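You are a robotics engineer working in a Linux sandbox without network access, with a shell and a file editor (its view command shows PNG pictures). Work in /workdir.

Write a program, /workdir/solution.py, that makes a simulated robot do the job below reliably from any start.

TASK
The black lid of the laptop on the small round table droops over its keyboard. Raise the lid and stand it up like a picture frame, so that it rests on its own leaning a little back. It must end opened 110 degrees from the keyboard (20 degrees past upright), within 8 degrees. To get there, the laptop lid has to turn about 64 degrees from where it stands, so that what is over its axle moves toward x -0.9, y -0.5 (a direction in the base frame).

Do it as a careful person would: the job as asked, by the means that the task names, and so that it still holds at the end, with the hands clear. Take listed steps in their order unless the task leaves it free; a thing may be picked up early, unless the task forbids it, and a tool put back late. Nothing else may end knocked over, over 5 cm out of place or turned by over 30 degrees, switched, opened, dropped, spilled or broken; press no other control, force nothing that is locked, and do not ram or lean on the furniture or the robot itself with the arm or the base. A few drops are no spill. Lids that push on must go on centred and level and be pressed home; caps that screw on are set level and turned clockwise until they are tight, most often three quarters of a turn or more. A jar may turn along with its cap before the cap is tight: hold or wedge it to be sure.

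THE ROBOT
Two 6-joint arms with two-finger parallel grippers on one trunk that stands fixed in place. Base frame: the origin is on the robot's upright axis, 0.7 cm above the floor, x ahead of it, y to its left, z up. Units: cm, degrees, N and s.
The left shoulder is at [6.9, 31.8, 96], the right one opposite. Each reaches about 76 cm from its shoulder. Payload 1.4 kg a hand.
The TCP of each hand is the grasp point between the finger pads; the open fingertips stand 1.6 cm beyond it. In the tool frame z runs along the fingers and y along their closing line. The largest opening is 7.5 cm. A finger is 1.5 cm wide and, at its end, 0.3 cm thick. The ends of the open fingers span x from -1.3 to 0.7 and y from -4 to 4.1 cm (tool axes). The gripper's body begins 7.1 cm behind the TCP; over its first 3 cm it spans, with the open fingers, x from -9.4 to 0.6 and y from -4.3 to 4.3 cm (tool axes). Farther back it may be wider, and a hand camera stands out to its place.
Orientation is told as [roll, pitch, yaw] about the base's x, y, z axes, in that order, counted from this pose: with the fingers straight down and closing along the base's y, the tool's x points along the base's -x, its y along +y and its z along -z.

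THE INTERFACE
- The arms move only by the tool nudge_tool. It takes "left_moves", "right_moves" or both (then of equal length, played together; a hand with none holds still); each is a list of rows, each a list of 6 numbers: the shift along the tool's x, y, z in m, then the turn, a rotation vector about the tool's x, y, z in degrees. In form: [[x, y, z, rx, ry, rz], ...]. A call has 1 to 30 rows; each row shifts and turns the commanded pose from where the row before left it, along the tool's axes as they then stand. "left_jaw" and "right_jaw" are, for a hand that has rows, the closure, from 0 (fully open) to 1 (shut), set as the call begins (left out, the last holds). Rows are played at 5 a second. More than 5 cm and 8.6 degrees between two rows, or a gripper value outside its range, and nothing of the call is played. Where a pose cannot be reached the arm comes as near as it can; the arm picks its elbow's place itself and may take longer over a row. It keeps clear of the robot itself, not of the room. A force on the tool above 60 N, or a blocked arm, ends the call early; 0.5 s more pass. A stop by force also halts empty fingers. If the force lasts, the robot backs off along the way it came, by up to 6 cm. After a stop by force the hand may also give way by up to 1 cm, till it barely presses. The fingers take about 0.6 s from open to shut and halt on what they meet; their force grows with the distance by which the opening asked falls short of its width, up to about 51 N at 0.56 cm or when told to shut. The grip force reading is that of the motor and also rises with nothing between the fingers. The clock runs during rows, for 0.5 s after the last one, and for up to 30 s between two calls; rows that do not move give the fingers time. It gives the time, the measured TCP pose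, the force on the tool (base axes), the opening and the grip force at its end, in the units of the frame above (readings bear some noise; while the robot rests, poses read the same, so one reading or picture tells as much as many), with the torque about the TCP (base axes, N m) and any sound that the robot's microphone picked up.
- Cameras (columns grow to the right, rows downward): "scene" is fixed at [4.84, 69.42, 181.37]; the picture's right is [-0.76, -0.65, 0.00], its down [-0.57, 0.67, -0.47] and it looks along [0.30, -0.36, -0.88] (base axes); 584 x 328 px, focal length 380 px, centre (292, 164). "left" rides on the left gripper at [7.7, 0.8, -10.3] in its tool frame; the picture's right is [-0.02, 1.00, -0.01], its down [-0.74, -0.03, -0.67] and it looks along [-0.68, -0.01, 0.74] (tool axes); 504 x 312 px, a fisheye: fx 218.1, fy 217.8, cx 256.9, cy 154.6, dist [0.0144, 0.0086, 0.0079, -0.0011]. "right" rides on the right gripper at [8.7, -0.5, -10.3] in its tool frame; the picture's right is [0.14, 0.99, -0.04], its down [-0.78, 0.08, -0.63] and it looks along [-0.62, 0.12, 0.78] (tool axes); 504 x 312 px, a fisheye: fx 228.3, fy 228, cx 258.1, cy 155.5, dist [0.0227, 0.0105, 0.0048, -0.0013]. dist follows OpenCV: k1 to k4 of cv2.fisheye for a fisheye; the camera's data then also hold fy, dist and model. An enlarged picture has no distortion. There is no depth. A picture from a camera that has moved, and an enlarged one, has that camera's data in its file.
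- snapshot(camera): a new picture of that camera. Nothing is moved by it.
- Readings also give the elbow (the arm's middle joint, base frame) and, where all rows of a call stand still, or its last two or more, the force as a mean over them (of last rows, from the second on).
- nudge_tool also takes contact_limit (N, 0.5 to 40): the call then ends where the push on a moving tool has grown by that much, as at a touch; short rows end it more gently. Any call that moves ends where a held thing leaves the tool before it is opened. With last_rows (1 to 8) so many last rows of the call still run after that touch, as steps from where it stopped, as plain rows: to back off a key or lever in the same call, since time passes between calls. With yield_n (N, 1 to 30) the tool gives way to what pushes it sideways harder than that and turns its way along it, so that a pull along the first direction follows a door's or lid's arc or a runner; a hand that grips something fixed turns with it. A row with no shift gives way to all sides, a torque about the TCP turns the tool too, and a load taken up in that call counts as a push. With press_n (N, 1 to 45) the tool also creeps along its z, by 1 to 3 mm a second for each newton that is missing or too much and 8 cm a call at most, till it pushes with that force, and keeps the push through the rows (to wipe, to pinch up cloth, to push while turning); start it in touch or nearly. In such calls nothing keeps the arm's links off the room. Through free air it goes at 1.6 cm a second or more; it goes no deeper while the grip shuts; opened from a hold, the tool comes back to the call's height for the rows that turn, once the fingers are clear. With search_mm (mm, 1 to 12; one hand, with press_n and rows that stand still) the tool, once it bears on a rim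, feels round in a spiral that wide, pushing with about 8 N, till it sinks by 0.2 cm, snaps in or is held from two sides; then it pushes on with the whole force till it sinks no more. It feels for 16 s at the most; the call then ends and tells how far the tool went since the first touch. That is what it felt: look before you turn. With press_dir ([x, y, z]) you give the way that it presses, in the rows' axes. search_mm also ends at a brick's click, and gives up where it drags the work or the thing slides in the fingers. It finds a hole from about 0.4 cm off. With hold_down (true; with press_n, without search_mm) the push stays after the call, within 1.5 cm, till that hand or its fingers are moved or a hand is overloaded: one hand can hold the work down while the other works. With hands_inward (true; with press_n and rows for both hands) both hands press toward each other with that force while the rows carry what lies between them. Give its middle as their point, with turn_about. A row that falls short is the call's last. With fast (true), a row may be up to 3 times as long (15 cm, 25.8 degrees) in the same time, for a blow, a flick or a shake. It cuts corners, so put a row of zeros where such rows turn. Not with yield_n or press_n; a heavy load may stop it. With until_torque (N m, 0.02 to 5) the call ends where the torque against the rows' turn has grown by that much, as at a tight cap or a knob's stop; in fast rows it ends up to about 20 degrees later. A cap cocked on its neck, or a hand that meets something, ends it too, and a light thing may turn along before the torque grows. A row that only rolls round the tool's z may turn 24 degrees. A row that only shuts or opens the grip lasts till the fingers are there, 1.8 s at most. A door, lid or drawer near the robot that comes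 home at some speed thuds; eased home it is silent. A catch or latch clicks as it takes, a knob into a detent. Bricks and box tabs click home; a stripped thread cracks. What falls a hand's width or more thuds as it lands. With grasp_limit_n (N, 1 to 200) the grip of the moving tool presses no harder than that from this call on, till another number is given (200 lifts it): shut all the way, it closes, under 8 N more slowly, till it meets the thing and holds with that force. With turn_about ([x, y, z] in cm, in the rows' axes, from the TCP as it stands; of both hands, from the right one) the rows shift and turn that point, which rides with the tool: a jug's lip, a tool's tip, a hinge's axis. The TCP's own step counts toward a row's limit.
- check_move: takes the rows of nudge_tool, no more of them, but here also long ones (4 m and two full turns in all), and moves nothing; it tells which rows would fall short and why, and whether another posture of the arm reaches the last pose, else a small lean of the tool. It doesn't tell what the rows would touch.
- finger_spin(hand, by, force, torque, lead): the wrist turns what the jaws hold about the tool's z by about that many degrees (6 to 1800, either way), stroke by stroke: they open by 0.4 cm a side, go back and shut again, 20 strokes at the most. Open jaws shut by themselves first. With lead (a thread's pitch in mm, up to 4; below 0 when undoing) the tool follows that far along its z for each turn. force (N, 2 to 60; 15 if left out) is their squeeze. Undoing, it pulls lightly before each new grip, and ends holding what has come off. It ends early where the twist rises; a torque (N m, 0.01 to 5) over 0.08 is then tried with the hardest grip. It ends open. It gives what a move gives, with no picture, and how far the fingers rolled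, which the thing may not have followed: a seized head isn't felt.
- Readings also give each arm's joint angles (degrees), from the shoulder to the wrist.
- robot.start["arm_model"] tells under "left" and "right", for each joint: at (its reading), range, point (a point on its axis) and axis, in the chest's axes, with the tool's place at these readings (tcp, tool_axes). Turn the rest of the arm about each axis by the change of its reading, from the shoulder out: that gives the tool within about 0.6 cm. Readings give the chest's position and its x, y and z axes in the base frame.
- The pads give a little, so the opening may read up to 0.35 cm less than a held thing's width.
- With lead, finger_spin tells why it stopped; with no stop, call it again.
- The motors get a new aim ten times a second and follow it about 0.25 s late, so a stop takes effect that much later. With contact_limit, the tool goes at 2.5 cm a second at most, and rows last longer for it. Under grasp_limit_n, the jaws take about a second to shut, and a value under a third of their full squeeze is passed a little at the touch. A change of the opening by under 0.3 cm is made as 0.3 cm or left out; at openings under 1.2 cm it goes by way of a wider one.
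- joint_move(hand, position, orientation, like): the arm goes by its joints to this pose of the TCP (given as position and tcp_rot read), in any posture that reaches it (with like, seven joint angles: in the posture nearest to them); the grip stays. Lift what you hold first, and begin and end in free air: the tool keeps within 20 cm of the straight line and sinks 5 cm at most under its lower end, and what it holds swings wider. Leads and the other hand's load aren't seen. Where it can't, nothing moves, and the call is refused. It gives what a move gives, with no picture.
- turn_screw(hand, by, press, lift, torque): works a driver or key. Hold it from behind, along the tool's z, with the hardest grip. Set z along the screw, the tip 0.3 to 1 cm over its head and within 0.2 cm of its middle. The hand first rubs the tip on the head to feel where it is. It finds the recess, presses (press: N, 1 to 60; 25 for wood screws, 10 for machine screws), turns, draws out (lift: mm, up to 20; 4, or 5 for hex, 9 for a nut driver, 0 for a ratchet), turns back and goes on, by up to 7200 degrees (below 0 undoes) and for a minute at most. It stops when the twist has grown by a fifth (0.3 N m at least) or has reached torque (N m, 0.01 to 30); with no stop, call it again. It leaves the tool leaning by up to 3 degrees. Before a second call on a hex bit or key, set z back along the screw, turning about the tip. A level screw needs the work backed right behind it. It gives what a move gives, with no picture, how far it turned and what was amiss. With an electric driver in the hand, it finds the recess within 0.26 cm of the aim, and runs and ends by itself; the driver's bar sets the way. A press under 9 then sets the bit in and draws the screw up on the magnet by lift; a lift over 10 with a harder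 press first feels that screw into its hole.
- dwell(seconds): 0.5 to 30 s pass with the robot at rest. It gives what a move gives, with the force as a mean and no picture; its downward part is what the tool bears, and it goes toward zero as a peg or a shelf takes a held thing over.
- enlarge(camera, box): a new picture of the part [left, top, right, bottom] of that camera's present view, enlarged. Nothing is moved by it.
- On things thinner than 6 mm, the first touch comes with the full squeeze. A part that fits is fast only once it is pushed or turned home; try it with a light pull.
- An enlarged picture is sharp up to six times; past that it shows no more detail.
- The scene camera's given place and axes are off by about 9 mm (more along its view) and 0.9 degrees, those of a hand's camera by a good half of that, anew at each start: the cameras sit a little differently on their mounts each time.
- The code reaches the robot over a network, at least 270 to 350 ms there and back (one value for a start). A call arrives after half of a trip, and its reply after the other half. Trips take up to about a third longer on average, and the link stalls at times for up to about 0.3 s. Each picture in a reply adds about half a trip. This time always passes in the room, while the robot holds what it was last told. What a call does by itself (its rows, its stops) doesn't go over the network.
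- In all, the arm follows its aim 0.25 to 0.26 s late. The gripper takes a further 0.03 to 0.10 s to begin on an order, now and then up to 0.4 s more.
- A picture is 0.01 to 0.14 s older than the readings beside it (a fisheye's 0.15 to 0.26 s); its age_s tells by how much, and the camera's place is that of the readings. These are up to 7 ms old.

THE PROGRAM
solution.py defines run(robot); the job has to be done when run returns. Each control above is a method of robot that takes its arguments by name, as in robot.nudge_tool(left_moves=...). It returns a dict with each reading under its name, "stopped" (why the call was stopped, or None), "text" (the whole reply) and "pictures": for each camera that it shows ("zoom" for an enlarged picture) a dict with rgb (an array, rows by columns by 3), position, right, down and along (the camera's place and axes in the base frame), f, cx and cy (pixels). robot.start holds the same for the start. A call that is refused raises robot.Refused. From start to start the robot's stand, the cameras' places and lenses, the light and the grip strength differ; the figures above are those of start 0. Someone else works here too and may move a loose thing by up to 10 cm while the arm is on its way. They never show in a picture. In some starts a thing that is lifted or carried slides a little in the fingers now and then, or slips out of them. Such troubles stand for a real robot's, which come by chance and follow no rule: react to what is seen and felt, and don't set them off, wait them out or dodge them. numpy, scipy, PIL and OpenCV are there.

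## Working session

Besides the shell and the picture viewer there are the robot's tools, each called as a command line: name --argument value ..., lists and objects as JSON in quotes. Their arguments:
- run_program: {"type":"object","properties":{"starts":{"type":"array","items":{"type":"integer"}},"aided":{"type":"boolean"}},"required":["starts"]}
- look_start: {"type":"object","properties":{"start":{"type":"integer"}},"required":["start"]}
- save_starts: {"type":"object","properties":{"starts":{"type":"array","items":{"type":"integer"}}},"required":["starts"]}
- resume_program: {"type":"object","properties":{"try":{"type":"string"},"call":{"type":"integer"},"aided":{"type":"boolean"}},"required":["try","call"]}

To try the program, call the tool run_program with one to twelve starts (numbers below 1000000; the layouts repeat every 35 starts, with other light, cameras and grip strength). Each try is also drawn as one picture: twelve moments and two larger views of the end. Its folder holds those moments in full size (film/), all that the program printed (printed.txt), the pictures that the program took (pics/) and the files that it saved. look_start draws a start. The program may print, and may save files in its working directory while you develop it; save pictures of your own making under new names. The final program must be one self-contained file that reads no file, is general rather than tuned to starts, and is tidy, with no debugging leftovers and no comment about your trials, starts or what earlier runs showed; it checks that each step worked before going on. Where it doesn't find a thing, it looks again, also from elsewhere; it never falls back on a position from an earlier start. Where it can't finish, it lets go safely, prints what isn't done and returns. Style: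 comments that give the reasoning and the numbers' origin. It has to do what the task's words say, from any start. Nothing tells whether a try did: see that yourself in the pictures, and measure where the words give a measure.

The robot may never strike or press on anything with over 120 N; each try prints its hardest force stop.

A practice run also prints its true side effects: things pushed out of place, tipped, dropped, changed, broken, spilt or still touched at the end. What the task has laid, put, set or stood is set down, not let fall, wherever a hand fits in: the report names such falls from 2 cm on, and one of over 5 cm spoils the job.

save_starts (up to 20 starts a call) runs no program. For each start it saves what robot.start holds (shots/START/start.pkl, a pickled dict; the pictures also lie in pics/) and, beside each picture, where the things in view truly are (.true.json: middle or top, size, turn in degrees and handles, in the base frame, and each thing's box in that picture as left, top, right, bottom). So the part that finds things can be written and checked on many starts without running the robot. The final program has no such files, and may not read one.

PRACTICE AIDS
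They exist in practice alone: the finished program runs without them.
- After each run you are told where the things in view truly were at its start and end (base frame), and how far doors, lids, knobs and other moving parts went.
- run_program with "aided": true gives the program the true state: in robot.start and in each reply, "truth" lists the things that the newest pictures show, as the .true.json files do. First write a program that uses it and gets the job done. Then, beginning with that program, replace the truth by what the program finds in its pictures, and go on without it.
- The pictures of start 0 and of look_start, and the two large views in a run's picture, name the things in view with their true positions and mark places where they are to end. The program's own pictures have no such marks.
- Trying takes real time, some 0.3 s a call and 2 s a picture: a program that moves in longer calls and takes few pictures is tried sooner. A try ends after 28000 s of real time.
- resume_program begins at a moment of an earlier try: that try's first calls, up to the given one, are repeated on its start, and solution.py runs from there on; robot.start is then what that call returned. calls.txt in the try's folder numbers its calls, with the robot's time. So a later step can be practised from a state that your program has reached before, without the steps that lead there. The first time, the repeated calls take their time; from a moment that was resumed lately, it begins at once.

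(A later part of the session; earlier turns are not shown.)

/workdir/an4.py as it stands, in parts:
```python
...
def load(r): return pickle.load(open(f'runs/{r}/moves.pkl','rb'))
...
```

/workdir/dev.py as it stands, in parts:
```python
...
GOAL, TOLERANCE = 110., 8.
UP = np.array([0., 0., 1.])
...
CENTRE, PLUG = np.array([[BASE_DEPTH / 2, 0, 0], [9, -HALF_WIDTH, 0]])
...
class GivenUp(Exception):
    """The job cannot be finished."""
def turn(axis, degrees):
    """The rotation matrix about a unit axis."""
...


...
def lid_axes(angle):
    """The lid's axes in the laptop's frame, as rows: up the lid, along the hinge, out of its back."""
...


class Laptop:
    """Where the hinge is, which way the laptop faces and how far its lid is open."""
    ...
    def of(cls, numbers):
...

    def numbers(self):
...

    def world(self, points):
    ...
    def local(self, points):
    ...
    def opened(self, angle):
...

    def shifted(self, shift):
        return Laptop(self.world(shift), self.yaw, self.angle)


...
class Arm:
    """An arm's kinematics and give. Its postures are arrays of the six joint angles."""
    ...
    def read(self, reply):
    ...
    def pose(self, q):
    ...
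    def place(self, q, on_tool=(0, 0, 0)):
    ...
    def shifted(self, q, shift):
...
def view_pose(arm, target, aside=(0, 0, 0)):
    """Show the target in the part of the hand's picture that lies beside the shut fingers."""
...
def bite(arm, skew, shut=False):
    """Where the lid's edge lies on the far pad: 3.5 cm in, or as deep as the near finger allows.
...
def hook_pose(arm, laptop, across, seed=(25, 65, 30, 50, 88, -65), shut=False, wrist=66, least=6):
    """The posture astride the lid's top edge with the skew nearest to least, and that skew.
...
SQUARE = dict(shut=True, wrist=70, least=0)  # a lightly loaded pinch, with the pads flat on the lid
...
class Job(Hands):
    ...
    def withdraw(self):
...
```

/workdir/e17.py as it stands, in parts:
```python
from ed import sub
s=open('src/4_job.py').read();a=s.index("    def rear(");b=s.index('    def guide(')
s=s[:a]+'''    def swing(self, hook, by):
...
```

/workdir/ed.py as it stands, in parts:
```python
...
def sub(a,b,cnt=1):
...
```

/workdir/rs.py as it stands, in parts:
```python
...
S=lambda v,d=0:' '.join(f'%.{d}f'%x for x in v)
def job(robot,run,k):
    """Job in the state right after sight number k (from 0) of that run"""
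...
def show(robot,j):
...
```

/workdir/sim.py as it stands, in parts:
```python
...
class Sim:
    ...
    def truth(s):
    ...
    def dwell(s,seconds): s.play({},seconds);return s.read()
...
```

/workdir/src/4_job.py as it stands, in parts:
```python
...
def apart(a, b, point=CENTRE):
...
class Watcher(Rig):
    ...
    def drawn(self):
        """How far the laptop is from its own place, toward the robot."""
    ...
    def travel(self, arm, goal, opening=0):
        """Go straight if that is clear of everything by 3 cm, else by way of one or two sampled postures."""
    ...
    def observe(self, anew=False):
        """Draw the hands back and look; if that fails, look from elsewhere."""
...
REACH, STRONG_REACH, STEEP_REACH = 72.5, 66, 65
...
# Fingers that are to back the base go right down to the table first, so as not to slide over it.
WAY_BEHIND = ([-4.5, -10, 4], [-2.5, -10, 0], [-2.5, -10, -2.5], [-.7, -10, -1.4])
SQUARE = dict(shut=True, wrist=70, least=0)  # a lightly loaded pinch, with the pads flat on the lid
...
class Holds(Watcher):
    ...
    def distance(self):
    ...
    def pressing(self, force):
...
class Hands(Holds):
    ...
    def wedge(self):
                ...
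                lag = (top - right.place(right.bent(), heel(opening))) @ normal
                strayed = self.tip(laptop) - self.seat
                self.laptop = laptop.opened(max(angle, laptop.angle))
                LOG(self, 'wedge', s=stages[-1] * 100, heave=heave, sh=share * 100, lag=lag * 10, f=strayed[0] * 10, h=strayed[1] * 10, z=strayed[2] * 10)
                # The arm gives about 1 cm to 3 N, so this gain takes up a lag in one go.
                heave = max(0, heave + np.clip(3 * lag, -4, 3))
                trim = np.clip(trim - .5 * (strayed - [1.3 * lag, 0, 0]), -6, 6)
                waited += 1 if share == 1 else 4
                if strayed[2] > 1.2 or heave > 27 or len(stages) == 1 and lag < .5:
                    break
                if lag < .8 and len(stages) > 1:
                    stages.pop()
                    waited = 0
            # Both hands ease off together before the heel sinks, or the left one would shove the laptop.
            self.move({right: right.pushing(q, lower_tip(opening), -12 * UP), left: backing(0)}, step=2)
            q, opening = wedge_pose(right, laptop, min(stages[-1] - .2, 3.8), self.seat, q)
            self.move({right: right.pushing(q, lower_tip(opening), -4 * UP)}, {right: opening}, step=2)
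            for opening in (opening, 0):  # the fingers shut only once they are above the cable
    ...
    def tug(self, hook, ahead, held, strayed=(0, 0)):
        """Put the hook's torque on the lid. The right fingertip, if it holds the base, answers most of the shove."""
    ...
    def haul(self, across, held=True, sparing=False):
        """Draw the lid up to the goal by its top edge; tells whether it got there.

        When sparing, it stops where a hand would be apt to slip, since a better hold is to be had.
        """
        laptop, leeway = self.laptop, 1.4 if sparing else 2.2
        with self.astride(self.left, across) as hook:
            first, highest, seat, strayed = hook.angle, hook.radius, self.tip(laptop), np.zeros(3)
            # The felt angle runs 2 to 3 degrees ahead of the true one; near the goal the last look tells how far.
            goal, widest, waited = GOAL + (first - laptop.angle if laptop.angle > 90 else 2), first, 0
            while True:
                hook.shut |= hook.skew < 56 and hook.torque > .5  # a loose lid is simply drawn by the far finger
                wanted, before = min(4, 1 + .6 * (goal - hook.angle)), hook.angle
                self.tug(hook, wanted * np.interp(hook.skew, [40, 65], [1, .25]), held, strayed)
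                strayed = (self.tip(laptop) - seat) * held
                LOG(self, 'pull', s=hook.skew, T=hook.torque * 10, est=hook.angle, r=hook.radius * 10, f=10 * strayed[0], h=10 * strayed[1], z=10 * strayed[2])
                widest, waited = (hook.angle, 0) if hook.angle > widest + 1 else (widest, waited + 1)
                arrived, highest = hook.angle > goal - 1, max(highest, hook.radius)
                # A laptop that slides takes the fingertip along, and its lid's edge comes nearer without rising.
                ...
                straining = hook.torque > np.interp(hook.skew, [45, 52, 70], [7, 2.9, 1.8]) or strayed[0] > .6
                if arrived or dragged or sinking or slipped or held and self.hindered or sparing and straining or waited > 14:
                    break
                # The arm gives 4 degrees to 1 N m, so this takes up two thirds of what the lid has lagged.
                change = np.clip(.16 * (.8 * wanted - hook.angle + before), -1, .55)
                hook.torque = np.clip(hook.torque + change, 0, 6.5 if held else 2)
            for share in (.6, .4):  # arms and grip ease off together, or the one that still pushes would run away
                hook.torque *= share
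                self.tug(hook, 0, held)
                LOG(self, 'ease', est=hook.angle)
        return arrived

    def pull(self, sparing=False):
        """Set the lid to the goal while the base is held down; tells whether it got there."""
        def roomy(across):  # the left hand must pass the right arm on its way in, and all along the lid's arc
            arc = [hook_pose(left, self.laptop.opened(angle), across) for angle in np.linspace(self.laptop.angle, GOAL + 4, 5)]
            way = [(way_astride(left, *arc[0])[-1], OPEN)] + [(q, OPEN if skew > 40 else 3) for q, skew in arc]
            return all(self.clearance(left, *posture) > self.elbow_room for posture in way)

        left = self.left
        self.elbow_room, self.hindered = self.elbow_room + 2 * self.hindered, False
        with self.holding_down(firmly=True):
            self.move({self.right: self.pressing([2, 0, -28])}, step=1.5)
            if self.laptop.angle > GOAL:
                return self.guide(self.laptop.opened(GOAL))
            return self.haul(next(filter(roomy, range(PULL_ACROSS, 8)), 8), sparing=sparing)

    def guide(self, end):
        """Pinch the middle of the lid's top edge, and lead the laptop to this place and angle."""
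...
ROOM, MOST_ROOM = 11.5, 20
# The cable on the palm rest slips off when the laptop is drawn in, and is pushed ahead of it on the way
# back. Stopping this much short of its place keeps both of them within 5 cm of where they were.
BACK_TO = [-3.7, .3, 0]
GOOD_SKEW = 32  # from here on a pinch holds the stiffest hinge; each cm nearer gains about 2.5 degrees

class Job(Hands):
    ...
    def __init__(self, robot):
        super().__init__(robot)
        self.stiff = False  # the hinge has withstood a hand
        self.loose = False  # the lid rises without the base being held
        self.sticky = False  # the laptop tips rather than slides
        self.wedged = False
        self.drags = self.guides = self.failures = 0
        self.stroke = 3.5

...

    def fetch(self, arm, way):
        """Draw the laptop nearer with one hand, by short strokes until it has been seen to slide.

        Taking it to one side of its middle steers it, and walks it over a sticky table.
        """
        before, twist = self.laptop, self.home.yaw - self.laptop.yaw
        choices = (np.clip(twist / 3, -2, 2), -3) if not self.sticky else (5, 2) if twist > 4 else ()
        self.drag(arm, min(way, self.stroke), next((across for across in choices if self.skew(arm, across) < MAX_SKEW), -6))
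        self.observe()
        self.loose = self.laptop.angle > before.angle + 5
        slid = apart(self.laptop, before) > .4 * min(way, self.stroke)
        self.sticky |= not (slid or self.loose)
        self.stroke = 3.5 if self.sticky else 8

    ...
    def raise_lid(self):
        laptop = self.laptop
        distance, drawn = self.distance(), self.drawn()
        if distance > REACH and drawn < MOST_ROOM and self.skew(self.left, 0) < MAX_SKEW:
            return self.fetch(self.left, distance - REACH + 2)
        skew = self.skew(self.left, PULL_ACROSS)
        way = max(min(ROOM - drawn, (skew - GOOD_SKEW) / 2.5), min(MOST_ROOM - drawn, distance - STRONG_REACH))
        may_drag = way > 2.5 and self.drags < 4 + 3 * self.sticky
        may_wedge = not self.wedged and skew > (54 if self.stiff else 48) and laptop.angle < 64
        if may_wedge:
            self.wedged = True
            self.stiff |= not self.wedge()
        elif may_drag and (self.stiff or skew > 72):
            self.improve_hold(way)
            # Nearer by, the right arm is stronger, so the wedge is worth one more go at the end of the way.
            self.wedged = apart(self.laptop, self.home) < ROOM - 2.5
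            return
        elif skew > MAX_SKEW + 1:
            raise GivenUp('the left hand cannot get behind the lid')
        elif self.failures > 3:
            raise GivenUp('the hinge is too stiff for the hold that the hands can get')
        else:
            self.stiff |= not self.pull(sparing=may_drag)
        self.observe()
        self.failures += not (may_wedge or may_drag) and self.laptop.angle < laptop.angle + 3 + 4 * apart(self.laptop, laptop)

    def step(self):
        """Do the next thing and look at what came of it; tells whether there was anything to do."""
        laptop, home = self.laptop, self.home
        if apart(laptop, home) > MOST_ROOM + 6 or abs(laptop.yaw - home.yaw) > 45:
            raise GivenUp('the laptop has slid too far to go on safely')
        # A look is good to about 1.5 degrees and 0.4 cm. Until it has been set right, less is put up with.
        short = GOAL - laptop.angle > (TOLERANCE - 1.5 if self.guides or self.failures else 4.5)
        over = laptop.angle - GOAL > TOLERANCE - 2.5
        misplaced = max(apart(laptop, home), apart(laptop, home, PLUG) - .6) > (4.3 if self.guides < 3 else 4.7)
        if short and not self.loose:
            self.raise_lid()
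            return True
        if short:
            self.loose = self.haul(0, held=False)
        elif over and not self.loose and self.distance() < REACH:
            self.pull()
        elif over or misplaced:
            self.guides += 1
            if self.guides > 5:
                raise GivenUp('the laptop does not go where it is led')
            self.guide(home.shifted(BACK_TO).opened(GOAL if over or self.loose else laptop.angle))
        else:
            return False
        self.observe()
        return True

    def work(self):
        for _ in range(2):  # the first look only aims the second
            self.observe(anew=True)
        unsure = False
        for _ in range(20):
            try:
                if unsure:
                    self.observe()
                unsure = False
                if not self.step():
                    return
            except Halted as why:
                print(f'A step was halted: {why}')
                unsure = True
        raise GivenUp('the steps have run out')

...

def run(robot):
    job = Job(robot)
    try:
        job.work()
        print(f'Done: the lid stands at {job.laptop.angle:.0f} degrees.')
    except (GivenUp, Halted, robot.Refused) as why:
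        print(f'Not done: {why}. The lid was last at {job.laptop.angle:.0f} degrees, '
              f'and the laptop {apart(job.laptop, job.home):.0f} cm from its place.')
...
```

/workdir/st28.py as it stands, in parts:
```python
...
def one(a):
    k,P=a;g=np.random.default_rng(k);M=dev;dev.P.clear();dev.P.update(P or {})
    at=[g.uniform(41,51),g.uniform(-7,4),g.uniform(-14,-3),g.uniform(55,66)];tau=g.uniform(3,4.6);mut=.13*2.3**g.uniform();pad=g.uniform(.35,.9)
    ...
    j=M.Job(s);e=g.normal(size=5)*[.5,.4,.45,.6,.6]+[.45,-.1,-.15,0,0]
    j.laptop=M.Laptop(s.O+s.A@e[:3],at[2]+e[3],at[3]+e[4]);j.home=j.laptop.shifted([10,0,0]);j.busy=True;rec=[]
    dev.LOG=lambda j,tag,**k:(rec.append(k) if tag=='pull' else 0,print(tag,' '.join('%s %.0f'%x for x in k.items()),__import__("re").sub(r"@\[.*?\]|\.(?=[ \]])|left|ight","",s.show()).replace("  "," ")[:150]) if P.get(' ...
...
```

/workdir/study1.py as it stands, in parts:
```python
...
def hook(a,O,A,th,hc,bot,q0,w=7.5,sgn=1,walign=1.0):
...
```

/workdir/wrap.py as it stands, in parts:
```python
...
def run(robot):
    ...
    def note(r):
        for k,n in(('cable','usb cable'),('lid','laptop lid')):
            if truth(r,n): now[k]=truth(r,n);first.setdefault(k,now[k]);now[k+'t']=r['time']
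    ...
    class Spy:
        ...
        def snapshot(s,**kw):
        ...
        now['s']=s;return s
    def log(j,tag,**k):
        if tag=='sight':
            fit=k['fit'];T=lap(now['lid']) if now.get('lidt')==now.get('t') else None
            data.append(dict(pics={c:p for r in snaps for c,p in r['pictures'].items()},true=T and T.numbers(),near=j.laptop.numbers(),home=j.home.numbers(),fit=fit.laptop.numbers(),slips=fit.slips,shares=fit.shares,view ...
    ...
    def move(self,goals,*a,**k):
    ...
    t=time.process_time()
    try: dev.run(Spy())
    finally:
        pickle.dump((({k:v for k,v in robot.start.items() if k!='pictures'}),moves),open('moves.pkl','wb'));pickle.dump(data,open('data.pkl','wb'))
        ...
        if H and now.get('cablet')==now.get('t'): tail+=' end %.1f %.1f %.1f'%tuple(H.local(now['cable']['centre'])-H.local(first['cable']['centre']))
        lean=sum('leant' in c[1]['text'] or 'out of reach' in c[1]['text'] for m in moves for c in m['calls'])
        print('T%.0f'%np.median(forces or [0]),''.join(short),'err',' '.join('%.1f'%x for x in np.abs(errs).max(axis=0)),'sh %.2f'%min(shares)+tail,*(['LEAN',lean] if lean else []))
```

```bash
cd /workdir; cat > e25.py <<'EOF'
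from ed import sub
# haul: stages when unheld, restoring ease
sub("""            # The felt angle runs 2 to 3 degrees ahead of the true one; near the goal the last look tells how far.
            goal, widest, waited = GOAL + (first - laptop.angle if laptop.angle > 90 else 2), first, 0
""","""            # The felt angle runs about 2 degrees ahead of the true one; near the goal the last look tells how far.
            goal, widest, waited = GOAL + (first - laptop.angle if laptop.angle > 90 else 1.5), first, 0
            if not held:  # one hand alone cannot tell a rising lid from a sliding laptop, so it stops for a look
                goal = min(goal, first + 20)
""")
sub("self.tug(hook, 0, held)\n","self.tug(hook, min(0, goal - 1 - hook.angle), held)\n")
# closing
sub("""            self.move({self.right: self.pressing([2, 0, -28])}, step=1.5)
            if self.laptop.angle > GOAL:
                return self.guide(self.laptop.opened(GOAL))
""","""            if self.laptop.angle > GOAL:  # the fingertip now holds against a push, and 3 degrees go into the play
                self.move({self.right: self.pressing([-6, 0, -30])}, step=1.5)
                return self.guide(self.laptop.opened(GOAL - 3))
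            self.move({self.right: self.pressing([2, 0, -28])}, step=1.5)
""")
# wedge
sub("WAY_BEHIND = ([-4.5, -10, 4], [-2.5, -10, 0], [-2.5, -10, -2.5], [-.7, -10, -1.4])","WAY_BEHIND = ([-4.5, -11, 4], [-2.5, -11, 0], [-2.5, -11, -2.5], [-.7, -11, -1.4])")
sub("""                if strayed[2] > 1.2 or heave > 27 or len(stages) == 1 and lag < .5:
""","""                rearing = strayed[2] > np.interp(heave, [12, 22], [1.2, .6])
                if rearing or heave > 27 or len(stages) == 1 and lag < .5:
""")
# loose
sub("""    def fetch(self, arm, way):
""","""    def gained(self, before):
        \"\"\"Has the lid risen since, and by more than the laptop has slid?\"\"\"
        return self.laptop.angle > before.angle + 3 + 4 * apart(self.laptop, before)

    def fetch(self, arm, way):
""")
sub("""        self.loose = self.laptop.angle > before.angle + 5
        slid = apart(self.laptop, before) > .4 * min(way, self.stroke)
        self.sticky |= not (slid or self.loose)
""","""        self.loose = self.gained(before)
        self.sticky |= apart(self.laptop, before) < .4 * min(way, self.stroke) and self.laptop.angle < before.angle + 5
""")
sub("self.failures += not (may_wedge or may_drag) and self.laptop.angle < laptop.angle + 3 + 4 * apart(self.laptop, laptop)","self.failures += not (may_wedge or may_drag or self.gained(laptop))")
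s=open('src/4_job.py').read()
a=s.index("    def step(self):");b=s.index("    def work(self):")
s=s[:a]+'''    def put_back(self, angle):
        self.guides += 1
        shift, turned = WAY_BACK[int(self.drawn() < 14)]
        self.guide(self.home.shifted(shift, turned).opened(angle))
        self.observe()

    def step(self):
        """Do the next thing and look at what came of it; tells whether there was anything to do."""
        laptop, home = self.laptop, self.home
        if apart(laptop, home) > MOST_ROOM + 6 or abs(laptop.yaw - home.yaw) > 45:
            raise GivenUp('the laptop has slid too far to go on safely')
        # A look is good to about 1.5 degrees and 0.3 cm. Until it has been set right, less is put up with.
        short = GOAL - laptop.angle > TOLERANCE - (1.5 if self.guides or self.failures or self.closings else 3.5)
        over = laptop.angle - GOAL > TOLERANCE - (1.5 if self.closings else 2.5)
        misplaced = max(apart(laptop, home), apart(laptop, home, PLUG) - .4) > (4.3 if self.guides < 4 else 4.6)
        if short and self.loose:
            self.haul(0, held=False)
            self.observe()
            self.loose = self.gained(laptop)
        elif short:
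            self.raise_lid()
        elif over and not self.loose and self.closings < 2 and self.distance() < REACH:
            self.closings += 1
            self.pull()
            self.observe()
        elif (misplaced or over and not self.closings) and self.guides < 6:
            self.put_back(GOAL if over or self.loose else laptop.angle)
        elif misplaced or over:
            raise GivenUp('the laptop does not go where it is led')
        else:
            return False
        return True

'''+s[b:]
open('src/4_job.py','w').write(s)
sub("self.drags = self.guides = self.failures = 0","self.drags = self.guides = self.failures = self.closings = 0")
sub("""# The cable on the palm rest slips off when the laptop is drawn in, and is pushed ahead of it on the way
# back. Stopping this much short of its place keeps both of them within 5 cm of where they were.
BACK_TO = [-3.7, .3, 0]
""","""# The cable on the palm rest slips off to the right when the laptop is drawn in, and is pushed ahead of it
# on the way back. So the laptop comes in from the right, if it comes from afar, and stops short of its
# place, facing a little to the left. These shifts and turns keep both within 5 cm of where they were.
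WAY_BACK = ([-11.5, -2.5, 0], 3), ([-3.4, 1, 0], 5)
""")
sub("""    def shifted(self, shift):
        return Laptop(self.world(shift), self.yaw, self.angle)
""","""    def shifted(self, shift, turned):
        \"\"\"Moved along its own axes, and turned about its centre.\"\"\"
        return Laptop(self.world(shift + CENTRE - turn(UP, turned) @ CENTRE), self.yaw + turned, self.angle)
""")
EOF
PYTHONPATH=. python e25.py; python build.py; sed -i 's/j.laptop.shifted(\[10,0,0\])/j.laptop.shifted([10,0,0],0)/; s/dev.P.clear();dev.P.update(P or {})/dev.P=P/' st28.py
python - <<'EOF'
s=open('wrap.py').read()
s=s.replace("for k,n in(('cable','usb cable'),('lid','laptop lid')):","for k,n in(('cable','usb cable'),('lid','laptop lid'),('plug','usb plug')):")
s=s.replace("    def log(j,tag,**k):\n","    def log(j,tag,**k):\n        now['j']=j\n")
s=s.replace("    try: dev.run(Spy())\n","    try:\n        (main or dev.run)(Spy())\n        import rs;rs.peek(now['j'])\n")
s=s.replace("def run(robot):","def run(robot,main=None):")
s=s.replace("        lean=sum(","        if H and now.get('plugt')==now.get('t'): tail+=' plug %.1f %.1f'%tuple(H.local(now['plug']['centre'])-H.local(first['plug']['centre']))[:2]+' %.0f'%((now['plug']['yaw']-first['plug']['yaw']+90)%180-90)\n        lean=sum(")
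open('wrap.py','w').write(s)
open('rs.py','a').write('''
def peek(j):
    """right camera over the table's far right, so that the cable is listed"""
    t=j.home.world([22,-5,0]);j.travel(j.right,dev.view_pose(j.right,t,[0,8,0]))
def cable(robot,j,run):
    st,M=pickle.load(open(f'/workdir/runs/{run}/moves.pkl','rb'));D=pickle.load(open(f'/workdir/runs/{run}/data.pkl','rb'));H=dev.Laptop.of(D[1]['true'])
    c0=next(r['cable'] for m in M for _,r in m['calls'] if r.get('cable'));peek(j);r=robot.snapshot(camera='right');c,p=truth(r,'usb cable'),truth(r,'usb plug')
    return 'cable '+(S(H.local(c['centre'])-H.local(c0['centre']),1) if c else '?')+' plug at '+(S(H.local(p['centre']),1)+' %.0f'%(p['yaw']-H.yaw) if p else '?')
''')
EOF
python try2.py "[R(n,6) for n in (0,7,9,19)]+[R(0,7,lo=.3,hi=.9),R(7,7,lo=.3,hi=.9),R(9,7,lo=.3,hi=.9),R(19,7,lo=.3,hi=.9),R(0,8,lo=.4,hi=1.3),R(7,8,lo=.4,hi=1.3),R(9,8,lo=.4,hi=1.3),R(19,8,lo=.4,hi=1.3),R(2,5),R(28,5),R(10,5),R(4,6)]"; grep -n snapshot runs/055_start113/calls.txt | awk '{printf "%s ",$1$3}' | cut -c1-600; echo;  grep -n snapshot runs/055_start105/calls.txt | tail -7 | cut -c1-60
```

```text
ok 0,6 t2.8 p0.54 m0.25 |L+0 46(-4 -0)0|L-0 46(-12 -1)0|L-0 47(-16 -1)1|P 111(-17 -1)1|G 111(-11 -3)3|G 111(-3 2)5| tilt 3  
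ok 7,6 t0.53 p0.58 m0.31 |L+0 46(-4 -0)2|L+0 46(-11 -1)2|L-0 48(-18 -2)2|P 109(-18 -2)2|G 109(-12 -3)4|G 110(-3 2)5| tilt 0  
FAIL 9,6 t4.5 p0.39 m0.29 |L+0 64(-4 -0)1|L-0 65(-12 -1)1|L-0 65(-19 -2)1|P 66(-20 -2)3|P 68(-20 -1)5|P 69(-21 -1)6|P 71(-21 -1)8| tilt 8  Not done: the hinge is too stiff for the hold that the hands can get
ok 19,6 t0.81 p0.52 m0.18 |L+0 45(-4 -0)3|L-1 40(-12 -1)2|L-1 40(-19 -3)3|P 110(-19 -3)3|G 110(-10 -2)4|G 112(-2 2)6| tilt 0 Rcam>lid:11 
ok 0,7 t0.68 p0.84 m0.46 |L+0 47(-3 -0)-1|L+0 58(-8 -0)-2|L+1 79(-8 -0)-2|H 99(-8 -0)-2|H 111(-8 -0)-2|G 110(-3 0)5| tilt 0  
ok 7,7 t0.68 p0.68 m0.3 |L+0 44(-4 -0)1|L-0 42(-12 -1)1|L-0 43(-19 -1)1|P 114(-19 -1)1|G 115(-11 -3)4|G 112(-2 1)5| tilt 0  
ok 9,7 t0.7 p0.38 m0.34 |L+0 72(-1 -0)-2|L+1 92(-1 -0)-3|H 110(-1 -0)-3| tilt 0  
ok 19,7 t0.81 p0.79 m0.17 |L+0 46(-4 -0)1|L-0 46(-13 -1)0|L-0 46(-19 -1)1|P 113(-19 -1)1|G 115(-11 -2)4|G 116(-3 1)5|G 113(-3 1)5| tilt 0  
ok 0,8 t0.69 p0.89 m0.24 |L+0 46(-4 -0)-0|L-0 46(-12 -1)-0|L-0 47(-16 -1)-0|P 112(-16 -1)-1|G 113(-11 -3)3|G 113(-3 1)5| tilt 0  
FAIL 7,8 t0.81 p0.9 m0.56 |L+0 48(-3 -0)1|L-0 63(-6 -1)2|H 86(-6 -1)2|H 105(-6 -1)2|H 109(-6 -1)2|G 97(-6 -0)2|L-0 118(-6 -0)3|G 99(-6 -0)3|H 109(-6 -0)3|G 98(-6 -0)3|H 110(-6 -0)3|G 98(-6 -0)3|H 109(-6 -0)3|G 95(-6 -0)3|H 109(-6 -0)3|G 96(-6 -0)3|H 109(-6 -0)3| tilt 0  Not done: the laptop does not go where it is led
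ok 9,8 t0.91 p0.69 m0.57 |L+0 72(0 0)0|H 93(0 0)-0|H 110(-0 0)-0| tilt 5  
ok 19,8 t0.64 p0.74 m0.31 |L+0 46(-4 -0)0|L+0 46(-12 -1)-0|L+0 47(-18 -1)-0|P 113(-18 -1)-0|G 112(-11 -3)3|G 111(-3 2)5| tilt 0  
ok 2,5 t4.4 p0.48 m0.49 |W 62(-0 0)-1|D-4 63(-10 -0)1|P 114(-9 -0)1|G 114(-3 2)5| tilt 6  
ok 28,5 t1.2 p0.47 m0.49 |W 68(-0 0)-0|P 113(-0 -0)-0| tilt 0  
ok 10,5 t0.81 p0.86 m0.23 |W 69(-0 -0)-0|P 114(-0 -0)-0| tilt 0  
ok 4,6 t0.77 p0.39 m0.61 |W 67(-0 -0)-0|P 112(-0 -0)-0| tilt 0  
5:5s 6:6s 7:7s 12:12s 13:13s 14:14s 17:17s 18:18s 63:63s 64:64s 65:65s 68:68s 69:69s 97:97s 98:98s 99:99s 102:102s 103:103s 136:136s 137:137s 138:138s 141:141s 142:142s 170:170s 171:171s 172:172s 175:175s 176:176s 217:217s 218:218s 219:219s 222:222s 223:223s 249:249s 250:250s 251:251s 254:254s 255:255s 281:281s 282:282s 283:283s 286:286s 287:287s 313:313s 314:314s 315:315s 318:318s 319:319s 345:345s 346:346s 347:347s 350:350s 351:351s 377:377s 378:378s 379:379s 382:382s 383:383s 417:417s 418:418s 419:419s 422:422s 423:423s 455:455s 456:456s 457:457s 460:460s 461:461s 494:494s 495:495s 496:496s

133:133 239.0 s snapshot
134:134 239.7 s snapshot
137:137 249.3 s snapshot
138:138 249.9 s snapshot
158:158 285.3 s snapshot
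159:159 286.0 s snapshot
160:160 286.7 s snapshot
```

```bash
cd /workdir; cat >> rs.py <<'EOF'
def where(run,call):
    """number of the sight that ends at this call"""
    L=open(f'/workdir/runs/{run}/calls.txt').read().splitlines()[:call];s=['snapshot' in l for l in L]
    return sum(b and not a for a,b in zip([0]+s,s))-1
def go(robot,options,setup=None):
    """options: run -> call; picks the one whose time fits"""
    t=robot.start['time'];T=lambda r,c:float(open(f'/workdir/runs/{r}/calls.txt').read().splitlines()[c-1].split()[1])
    run,call=min(options,key=lambda o:abs(T(*o)-t));j=job(robot,run,where(run,call));out=[]
    if setup: setup(j)
    try:
        while j.step(): out.append(show(robot,j))
    except (dev.GivenUp,dev.Halted) as e: out.append(str(e))
    print(run,*out,cable(robot,j,run))
EOF
cat > solution.py <<'EOF'
import sys; sys.path.insert(0,'/workdir')
import rs
def run(robot):
    if 'time' not in robot.start: robot.start['time']=robot.dwell(seconds=.5)['time']
    rs.go(robot,[('055_start113',219),('055_start105',134)])
EOF
for r in 86 87 91 97 98 106 108; do echo -n "$r: "; grep -n snapshot runs/055_start$r/calls.txt | tail -6 | head -1; done
```

```text
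86: 229:229 411.4 s snapshot
87: 147:147 257.2 s snapshot
91: 184:184 337.9 s snapshot
97: 186:186 363.1 s snapshot
98: 184:184 336.9 s snapshot
106: 186:186 349.2 s snapshot
108: 193:193 355.9 s snapshot
```

resume_program --try "055_start113" --call 219 --aided true

```text
start 113: the program ran to its end; ended at 449 s after 23 calls; force stops 0; side effects: laptop was pushed out of place; picture: runs/056_start113/film.png
truly, at the start (base frame, cm): laptop lid middle [62.9, -11.0, 85.1], turned to 50.5 degrees (shut 0.0, open 130.0); laptop cable plug middle [60.7, -26.5, 75.5], turned 164.0 degrees; adapter lead middle [60.8, -32.6, 75.0]; small screwdriver middle [39.6, -6.1, 75.4], turned 140.0 degrees; parts carton middle [62.7, 21.1, 79.6], turned 75.0 degrees; parts box lid middle [60.1, 11.9, 79.4], turned 77.0 degrees; small parts box middle [60.1, 11.9, 77.1], turned 77.0 degrees; small screwdriver middle [34.8, 1.3, 75.4], turned -67.0 degrees; laptop middle [67.5, -12.3, 75.5], turned 164.0 degrees; water bottle middle [75.0, 11.0, 88.3], turned 54.0 degrees; usb cable middle [77.4, -24.0, 74.4]; bottle cap middle [75.0, 11.0, 103.1], turned 54.0 degrees
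truly, at the end (base frame, cm): laptop lid middle [34.1, -8.4, 85.2], turned to 124.0 degrees (shut 0.0, open 130.0); small screwdriver middle [36.3, -4.6, 75.4], turned 162.0 degrees; small screwdriver middle [34.4, 1.7, 75.4], turned -61.0 degrees; laptop power key middle [45.9, 2.3, 76.3], slid to -0.0 (shut 0.0, open 0.1); usb cable middle [66.9, -29.8, 73.3]; laptop middle [52.1, -11.0, 75.5], turned 172.0 degrees; laptop cable plug middle [47.4, -25.9, 75.5], turned 172.0 degrees; adapter lead middle [47.6, -31.9, 74.0]; usb plug middle [81.0, -15.3, 75.1], turned 94.0 degrees; usb adapter middle [50.7, -34.7, 69.1], turned -27.0 degrees; parts box lid middle [60.1, 11.9, 79.4], turned 77.0 degrees; small parts box middle [60.1, 11.9, 77.1], turned 77.0 degrees; bottle cap middle [75.0, 11.0, 103.1], turned 54.0 degrees
truly, parts that move: laptop lid turns from 0 (shut) to 130 (open) degrees: 50.5 at the start, 50.2 to 124 on the way, 124 at the end; laptop power key slides from 0 (shut) to 1 (open) mm: -0 at the start, -0 to -0 on the way, -0 at the end
055_start113 the fingers have missed the lid cable -8.5 -8.5 -1.1 plug at 25.3 1.0 -1.1 110
```

resume_program --try "055_start105" --call 134 --aided true

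```text
start 105: the program ran to its end; ended at 528 s after 174 calls; force stops 0; side effects: usb cable was pushed out of place; picture: runs/057_start105/film.png
truly, at the start (base frame, cm): laptop lid middle [54.3, 36.7, 83.3], turned to 46.4 degrees (shut 0.0, open 130.0); parts carton middle [35.3, 61.0, 78.2], turned 170.0 degrees; parts box lid middle [34.1, 50.2, 78.0], turned 127.0 degrees; small parts box middle [34.1, 50.2, 75.7], turned 127.0 degrees; water bottle middle [49.2, 60.5, 86.9], turned 95.0 degrees; bottle cap middle [49.2, 60.5, 101.8], turned 95.0 degrees; small screwdriver middle [23.1, 29.1, 74.0], turned -65.0 degrees; supplies carton middle [66.2, -37.1, 60.9], turned 131.0 degrees
truly, at the end (base frame, cm): laptop lid middle [40.7, 29.5, 84.5], turned to 117.2 degrees (shut 0.0, open 130.0); laptop cable plug middle [61.0, 23.4, 74.1], turned -150.0 degrees; adapter lead middle [64.9, 18.3, 73.9]; bottle cap middle [49.2, 60.5, 101.8], turned 95.0 degrees; usb adapter middle [69.5, 15.5, 70.1], turned 42.0 degrees; laptop middle [55.5, 38.1, 74.1], turned -150.0 degrees; usb cable middle [75.1, 29.4, 71.6]; parts box lid middle [34.1, 50.2, 78.0], turned 127.0 degrees; usb plug middle [74.4, 46.2, 73.7], turned 145.0 degrees; laptop power key middle [42.4, 44.7, 74.9], slid to -0.0 (shut 0.0, open 0.1); water bottle middle [49.2, 60.5, 86.9], turned 95.0 degrees
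truly, parts that move: laptop lid turns from 0 (shut) to 130 (open) degrees: 46.4 at the start, 45.1 to 118.4 on the way, 117.2 at the end; laptop power key slides from 0 (shut) to 1 (open) mm: -0 at the start, -0 to -0 on the way, -0 at the end
055_start105 117.8(-10.8 -4.4 0.7)2 117.1(-1.9 0.4 0.7)2 116.9(-3.9 -0.1 0.7)2 117.0(-2.0 0.4 0.7)1 117.2(-3.3 -0.9 0.7)-1 117.2(-2.5 1.1 0.7)2 the laptop does not go where it is led cable 2.0 -6.9 -2.3 plug at 29.7 -1.4 -1.1 116
```

```bash
cd /workdir; cat > solution.py <<'EOF'
import sys,os; sys.path.insert(0,'/workdir')
import rs,dev
V=[[([-9,1,0],3),([-6,1,0],3),([-3.7,1,0],3)],[([-11.5,-2.5,0],3),([-3.7,1,0],5)],[([-11,0,0],12),([-3.7,1,0],12)]]
def run(robot):
    n=int(open('/workdir/n.txt').read());open('/workdir/n.txt','w').write(str(n+1))
    run='055_start105';j=rs.job(robot,run,rs.where(run,134));print(rs.show(robot,j),rs.cable(robot,j,run))
    for s,t in V[n]:
        j.withdraw();j.busy=True;j.guide(j.home.shifted(s,t).opened(j.laptop.angle));j.observe();print(n,rs.show(robot,j),rs.cable(robot,j,run))
EOF
echo 0 > n.txt
```

```text
(no output)
```

resume_program --try "055_start105" --call 134 --aided true

```text
start 105: the program ran to its end; ended at 391 s after 95 calls; force stops 0; side effects: usb cable was pushed out of place; picture: runs/058_start105/film.png
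truly, at the start (base frame, cm): laptop lid middle [54.3, 36.7, 83.3], turned to 46.4 degrees (shut 0.0, open 130.0); parts carton middle [35.3, 61.0, 78.2], turned 170.0 degrees; parts box lid middle [34.1, 50.2, 78.0], turned 127.0 degrees; small parts box middle [34.1, 50.2, 75.7], turned 127.0 degrees; water bottle middle [49.2, 60.5, 86.9], turned 95.0 degrees; bottle cap middle [49.2, 60.5, 101.8], turned 95.0 degrees; small screwdriver middle [23.1, 29.1, 74.0], turned -65.0 degrees; supplies carton middle [66.2, -37.1, 60.9], turned 131.0 degrees
truly, at the end (base frame, cm): laptop lid middle [39.9, 28.2, 84.5], turned to 117.3 degrees (shut 0.0, open 130.0); laptop cable plug middle [59.6, 20.5, 74.1], turned -155.0 degrees; adapter lead middle [62.7, 15.0, 73.4]; bottle cap middle [49.2, 60.5, 101.8], turned 95.0 degrees; laptop middle [55.3, 35.6, 74.1], turned -155.0 degrees; usb cable middle [72.3, 26.4, 71.9]; usb adapter middle [66.4, 12.8, 68.8], turned 21.0 degrees; usb plug middle [72.2, 43.2, 73.7], turned 157.0 degrees; parts box lid middle [34.1, 50.2, 78.0], turned 127.0 degrees; laptop power key middle [42.8, 43.2, 74.9], slid to -0.0 (shut 0.0, open 0.1); water bottle middle [49.2, 60.5, 86.9], turned 95.0 degrees
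truly, parts that move: laptop lid turns from 0 (shut) to 130 (open) degrees: 46.4 at the start, 46.4 to 117.5 on the way, 117.3 at the end; laptop power key slides from 0 (shut) to 1 (open) mm: -0 at the start, -0 to -0 on the way, -0 at the end
116.0(-16.2 1.2 0.7)-5 cable -6.4 -3.7 -0.2 plug at 24.4 4.4 -1.1 104
0 116.5(-9.1 -0.4 0.7)0 cable -5.3 -6.9 -1.5 plug at 23.0 0.6 -1.1 117
0 116.9(-5.8 0.1 0.7)-1 cable -3.6 -8.0 -1.6 plug at 23.9 -1.3 -1.1 132
0 117.3(-3.8 -1.0 0.7)-3 cable -1.9 -8.2 -2.0 plug at 26.3 -2.9 -1.1 128
```

resume_program --try "055_start105" --call 134 --aided true

```text
start 105: the program ran to its end; ended at 351 s after 70 calls; force stops 0; side effects: none; picture: runs/059_start105/film.png
truly, at the start (base frame, cm): laptop lid middle [54.3, 36.7, 83.3], turned to 46.4 degrees (shut 0.0, open 130.0); parts carton middle [35.3, 61.0, 78.2], turned 170.0 degrees; parts box lid middle [34.1, 50.2, 78.0], turned 127.0 degrees; small parts box middle [34.1, 50.2, 75.7], turned 127.0 degrees; water bottle middle [49.2, 60.5, 86.9], turned 95.0 degrees; bottle cap middle [49.2, 60.5, 101.8], turned 95.0 degrees; small screwdriver middle [23.1, 29.1, 74.0], turned -65.0 degrees; supplies carton middle [66.2, -37.1, 60.9], turned 131.0 degrees
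truly, at the end (base frame, cm): laptop lid middle [39.8, 28.3, 84.6], turned to 116.4 degrees (shut 0.0, open 130.0); laptop cable plug middle [60.0, 22.1, 74.1], turned -150.0 degrees; adapter lead middle [63.4, 16.7, 73.9]; bottle cap middle [49.2, 60.5, 101.8], turned 95.0 degrees; usb cable middle [72.8, 27.9, 72.1]; usb adapter middle [67.6, 13.5, 70.0], turned 31.0 degrees; laptop middle [54.5, 36.8, 74.1], turned -150.0 degrees; usb plug middle [71.4, 44.9, 73.7], turned 159.0 degrees; parts box lid middle [34.1, 50.2, 78.0], turned 127.0 degrees; water bottle middle [49.2, 60.5, 86.9], turned 95.0 degrees; laptop power key middle [41.4, 43.5, 74.9], slid to -0.0 (shut 0.0, open 0.1)
truly, parts that move: laptop lid turns from 0 (shut) to 130 (open) degrees: 46.4 at the start, 46.4 to 116.9 on the way, 116.4 at the end; laptop power key slides from 0 (shut) to 1 (open) mm: -0 at the start, -0 to -0 on the way, -0 at the end
116.0(-16.2 1.2 0.7)-5 cable -6.4 -3.7 -0.2 plug at 24.4 4.4 -1.1 104
1 116.4(-11.6 -4.4 0.7)-0 cable -5.8 -6.5 -1.6 plug at 23.0 1.1 -1.1 101
1 116.4(-4.0 0.4 0.7)2 cable -0.7 -7.1 -1.8 plug at 26.4 -1.1 -1.1 130
```

```bash
cd /workdir; python - <<'EOF'
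import pickle,glob,collections,json,numpy as np,dev
C=collections.Counter();ex={}
for d in sorted(glob.glob('runs/05[45]_start*')):
    D=pickle.load(open(d+'/data.pkl','rb'));H=dev.Laptop.of(D[1]['true']);o=[]
    for i,x in enumerate(D):
        for T in x['things']:
            for t in T or []:
                C[t['name']]+=1;ex[t['name']]=t
                if t['name']=='usb plug' and (not o or o[-1][0]!=i): o.append((i,*H.local(t['centre'])[:2].round(1).tolist(),round(t['yaw']-H.yaw)))
    print(d[5:],len(D),*o)
print(dict(C))
for n in ex:
    if 'cable' in n or 'plug' in n: print(ex[n])
EOF
ls runs/059_start105/pics | tail -3
```

```text
054_start100 4 (2, 27.8, 7.6, 83)
054_start101 10 (2, 26.0, 5.2, 120) (4, 26.0, 5.3, 119) (6, 26.0, 5.3, 119) (8, 26.0, 5.4, 111)
054_start103 6 (2, 27.6, 8.7, 129) (4, 27.7, 8.6, 125)
054_start86 14 (2, 25.2, 3.4, 90) (4, 25.3, 3.4, 95) (6, 26.5, 3.3, 98) (8, 26.5, 3.2, 106) (10, 26.5, 3.2, 106)
054_start87 12 (2, 27.6, 1.2, 97) (4, 27.6, 1.3, 96) (6, 28.0, 1.7, 92) (8, 23.5, -1.6, 93)
054_start88 9 (2, 27.7, 0.9, 62) (4, 27.7, 0.9, 64) (6, 27.7, 0.9, 65)
054_start90 12 (2, 27.7, 2.9, 76) (4, 27.7, 2.9, 78) (6, 27.8, 2.8, 80) (8, 27.6, 2.9, 88)
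054_start91 14 (2, 24.8, 4.3, 99) (4, 24.8, 4.3, 99) (6, 24.8, 4.2, 102) (8, 24.8, 4.2, 106) (10, 24.8, 4.2, 106)
054_start92 8 (2, 27.9, 3.4, 96) (4, 27.9, 3.4, 96) (6, 27.9, 3.4, 96)
054_start95 12 (2, 26.5, 5.6, 138) (4, 26.5, 5.6, 138) (6, 26.7, 5.8, 122)
054_start97 16 (2, 27.6, 7.4, 78) (4, 27.6, 7.3, 79) (6, 27.6, 7.3, 81) (8, 27.6, 7.3, 81) (10, 27.6, 7.3, 81) (12, 27.6, 7.3, 81) (14, 27.6, 7.3, 82)
054_start98 14 (2, 26.2, 9.3, 98) (4, 26.3, 8.7, 110) (6, 26.2, 8.4, 106) (8, 26.2, 8.4, 109) (10, 26.2, 8.4, 109)
055_start105 12 (4, 24.9, 5.3, 99) (6, 24.8, 5.2, 102)
055_start106 12 (2, 24.3, 6.5, 111) (4, 24.3, 6.5, 111) (6, 24.3, 6.5, 111) (8, 24.2, 6.5, 107)
055_start108 12 (2, 27.2, 3.8, 77) (4, 27.2, 3.8, 78) (6, 24.1, 1.5, 80) (8, 24.1, 1.5, 80)
055_start109 6 (2, 25.3, 5.2, 87) (4, 25.3, 5.2, 87)
055_start110 6 (2, 27.9, 9.2, 110) (4, 27.4, 3.2, 169)
055_start112 8 (2, 27.6, 7.3, 70) (4, 27.3, 7.2, 76) (6, 26.0, 4.9, 87)
055_start113 42 (2, 26.7, 7.9, 128) (4, 26.7, 7.9, 128) (6, 26.7, 7.9, 129) (8, 26.7, 7.9, 129) (10, 26.7, 7.8, 128) (12, 26.7, 7.8, 128) (14, 26.7, 7.8, 128) (16, 26.7, 7.8, 127) (18, 26.7, 7.8, 127) (20, 26.7, 7.8, 126) (22, 26.8, 7.7, 124) (24, 26.7, 7.5, 128) (26, 27.0, 7.0, 131) (28, 27.1, 6.5, 137) (30, 26.6, 3.7, 161) (32, 26.6, 3.7, 162) (34, 27.3, 2.9, 165) (36, 28.8, 3.7, 138) (38, 29.7, 3.7, 127)
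055_start86 14 (2, 25.2, 3.4, 90) (4, 25.3, 3.4, 96) (6, 26.5, 3.3, 96) (8, 26.4, 3.3, 103) (10, 26.4, 3.3, 103)
055_start87 10 (2, 27.6, 1.2, 97) (4, 27.6, 1.2, 97) (6, 24.9, 0.1, 79)
055_start91 12 (2, 24.8, 4.3, 99) (4, 24.8, 4.3, 99) (6, 24.8, 4.2, 102) (8, 24.8, 4.2, 105)
055_start97 12 (2, 27.6, 7.4, 78) (4, 27.6, 7.3, 79) (6, 27.6, 7.3, 82) (8, 27.6, 7.3, 82)
055_start98 12 (2, 26.2, 9.3, 98) (4, 26.2, 9.2, 106) (6, 26.1, 8.6, 100) (8, 26.1, 8.6, 102)
{'laptop lid': 747, 'bottle cap': 722, 'water bottle': 539, 'laptop cable plug': 743, 'adapter lead': 747, 'parts box lid': 654, 'laptop': 402, 'usb cable': 380, 'usb adapter': 580, 'small parts box': 253, 'parts carton': 95, 'usb plug': 204, 'small screwdriver': 442, 'laptop power key': 163}
{'name': 'laptop cable plug', 'centre': [52.6, -24.3, 74.3], 'size': [1.1, 0.6, 2.5], 'yaw': 160.0, 'tilt': 90, 'foot_top_z': [74.0, 74.6]}
{'name': 'usb cable', 'centre': [66.9, -23.1, 73.5], 'corners': [[53.3, -35.2, 71.6], [55.4, -35.3, 70.7], [79.3, -8.6, 73.9], [79.3, -8.6, 73.9]], 'top_z': 74.4}
{'name': 'usb plug', 'centre': [79.5, -6.9, 73.9], 'size': [3.4, 1.5, 0.8], 'yaw': 86.0, 'tilt': 0, 'foot_top_z': [73.5, 74.4]}
236_scene.png
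239_right.json
239_right.png
```

resume_program --try "055_start105" --call 134 --aided true

```text
start 105: the program crashed; ended at 314 s after 48 calls; force stops 0; side effects: laptop was pushed out of place; usb cable was pushed out of place; picture: runs/060_start105/film.png
truly, at the start (base frame, cm): laptop lid middle [54.3, 36.7, 83.3], turned to 46.4 degrees (shut 0.0, open 130.0); parts carton middle [35.3, 61.0, 78.2], turned 170.0 degrees; parts box lid middle [34.1, 50.2, 78.0], turned 127.0 degrees; small parts box middle [34.1, 50.2, 75.7], turned 127.0 degrees; water bottle middle [49.2, 60.5, 86.9], turned 95.0 degrees; bottle cap middle [49.2, 60.5, 101.8], turned 95.0 degrees; small screwdriver middle [23.1, 29.1, 74.0], turned -65.0 degrees; supplies carton middle [66.2, -37.1, 60.9], turned 131.0 degrees
truly, at the end (base frame, cm): laptop lid middle [28.0, 16.1, 83.9], turned to 128.2 degrees (shut 0.0, open 130.0); laptop middle [46.6, 14.4, 74.3], turned 175.0 degrees; laptop cable plug middle [42.6, -0.7, 74.4], turned 175.0 degrees; usb cable middle [60.2, 14.8, 72.7]; laptop power key middle [39.7, 27.4, 75.3], slid to -0.0 (shut 0.0, open 0.1); bottle cap middle [49.2, 60.5, 101.8], turned 95.0 degrees; adapter lead middle [44.3, -5.8, 72.9]; small screwdriver middle [29.7, 13.0, 74.1], turned 73.0 degrees
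truly, parts that move: laptop lid turns from 0 (shut) to 130 (open) degrees: 46.4 at the start, 46.4 to 128.2 on the way, 128.2 at the end; laptop power key slides from 0 (shut) to 1 (open) mm: -0 at the start, -0 to -0 on the way, -0 at the end
116.0(-16.2 1.2 0.7)-5 cable -6.4 -3.7 -0.2 plug at 24.4 4.4 -1.1 104
Traceback (most recent call last):
  File "solution.py", line 8, in run
    j.withdraw();j.busy=True;j.guide(j.home.shifted(s,t).opened(j.laptop.angle));j.observe();print(n,rs.show(robot,j),rs.cable(robot,j,run))
                                                                                 ~~~~~~~~~^^
  File "/workdir/dev.py", line 740, in observe
    raise GivenUp('the laptop cannot be made out')
dev.GivenUp: the laptop cannot be made out
```

```bash
cd /workdir; cat > x3.py <<'EOF'
import pickle,numpy as np,dev
from dev import *
st,M=pickle.load(open('runs/055_start105/moves.pkl','rb'));D=pickle.load(open('runs/055_start105/data.pkl','rb'))
left=Arm(st,'left');H=Laptop.of(D[1]['fit']);L=Laptop.of(D[9]['fit']);print(left.low,left.high)
for end in (H.shifted([-11,0,0],12),H.shifted([-3.2,1,0],4)):
    end=end.opened(L.angle);q,s=hook_pose(left,L,0);print(q.round(0),round(s))
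    for sh in np.linspace(0,1,5):
        X=Laptop.of(L.numbers()+sh*(end.numbers()-L.numbers()));q,s=hook_pose(left,X,0,q,**SQUARE)
        p,r=left.pose(q);print(' ',q.round(0),round(s),(X.local(left.place(q,bite(left,s,True)))@lid_axes(X.angle).T).round(1),(X.axes[:,1]@r).round(2))
EOF
python x3.py; tail -48 runs/060_start105/calls.txt | cut -c1-130 | awk 'NR>8 && NR<34'
```

```text
[-140.  -80.   24.  -80.   10. -110.] [165. 110. 148.  70. 170. 115.]
[ 56. -16. 140.  55. 117. -11.] 2
  [ 46. -20. 138.  52. 114. -23.] 1 [22.2 -0.   0.4] [1.   0.   0.01]
  [ 43. -14. 134.  51. 113. -22.] 0 [22.2  0.   0.4] [ 1. -0. -0.]
  [ 41.  -7. 128.  50. 114. -20.] 0 [22.2  0.   0.4] [ 1.   -0.   -0.01]
  [ 39.  -0. 122.  51. 114. -17.] 0 [22.2  0.   0.4] [ 1.   -0.   -0.01]
  [ 37.   6. 115.  52. 114. -14.] 0 [22.2  0.   0.4] [ 1.   -0.   -0.01]
[ 56. -16. 140.  55. 117. -11.] 2
  [ 46. -20. 138.  52. 114. -23.] 1 [22.2 -0.   0.4] [1.   0.   0.01]
  [ 37. -15. 135.  48. 112. -30.] 0 [22.2 -0.   0.4] [1. 0. 0.]
  [ 31. -10. 131.  45. 111. -34.] 0 [22.2  0.   0.4] [ 1.  0. -0.]
  [ 25.  -3. 125.  43. 110. -37.] 0 [22.2  0.   0.4] [ 1.  0. -0.]
  [ 21.   3. 119.  42. 110. -39.] 0 [22.2  0.   0.4] [ 1.  0. -0.]
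143 253.1 s nudge_tool
144 254.9 s nudge_tool
145 256.8 s nudge_tool
146 258.3 s nudge_tool
147 260.0 s nudge_tool
148 261.7 s nudge_tool
149 264.6 s nudge_tool
150 266.7 s nudge_tool
151 268.2 s nudge_tool
152 269.7 s nudge_tool
153 271.2 s nudge_tool
154 272.7 s nudge_tool
155 274.0 s nudge_tool
156 275.7 s nudge_tool
157 277.6 s nudge_tool
158 279.1 s nudge_tool
159 280.2 s nudge_tool
160 281.3 s nudge_tool
161 282.4 s nudge_tool
162 284.0 s nudge_tool
163 285.1 s nudge_tool
164 286.2 s nudge_tool
165 287.5 s nudge_tool
166 288.8 s nudge_tool
167 291.5 s nudge_tool
```

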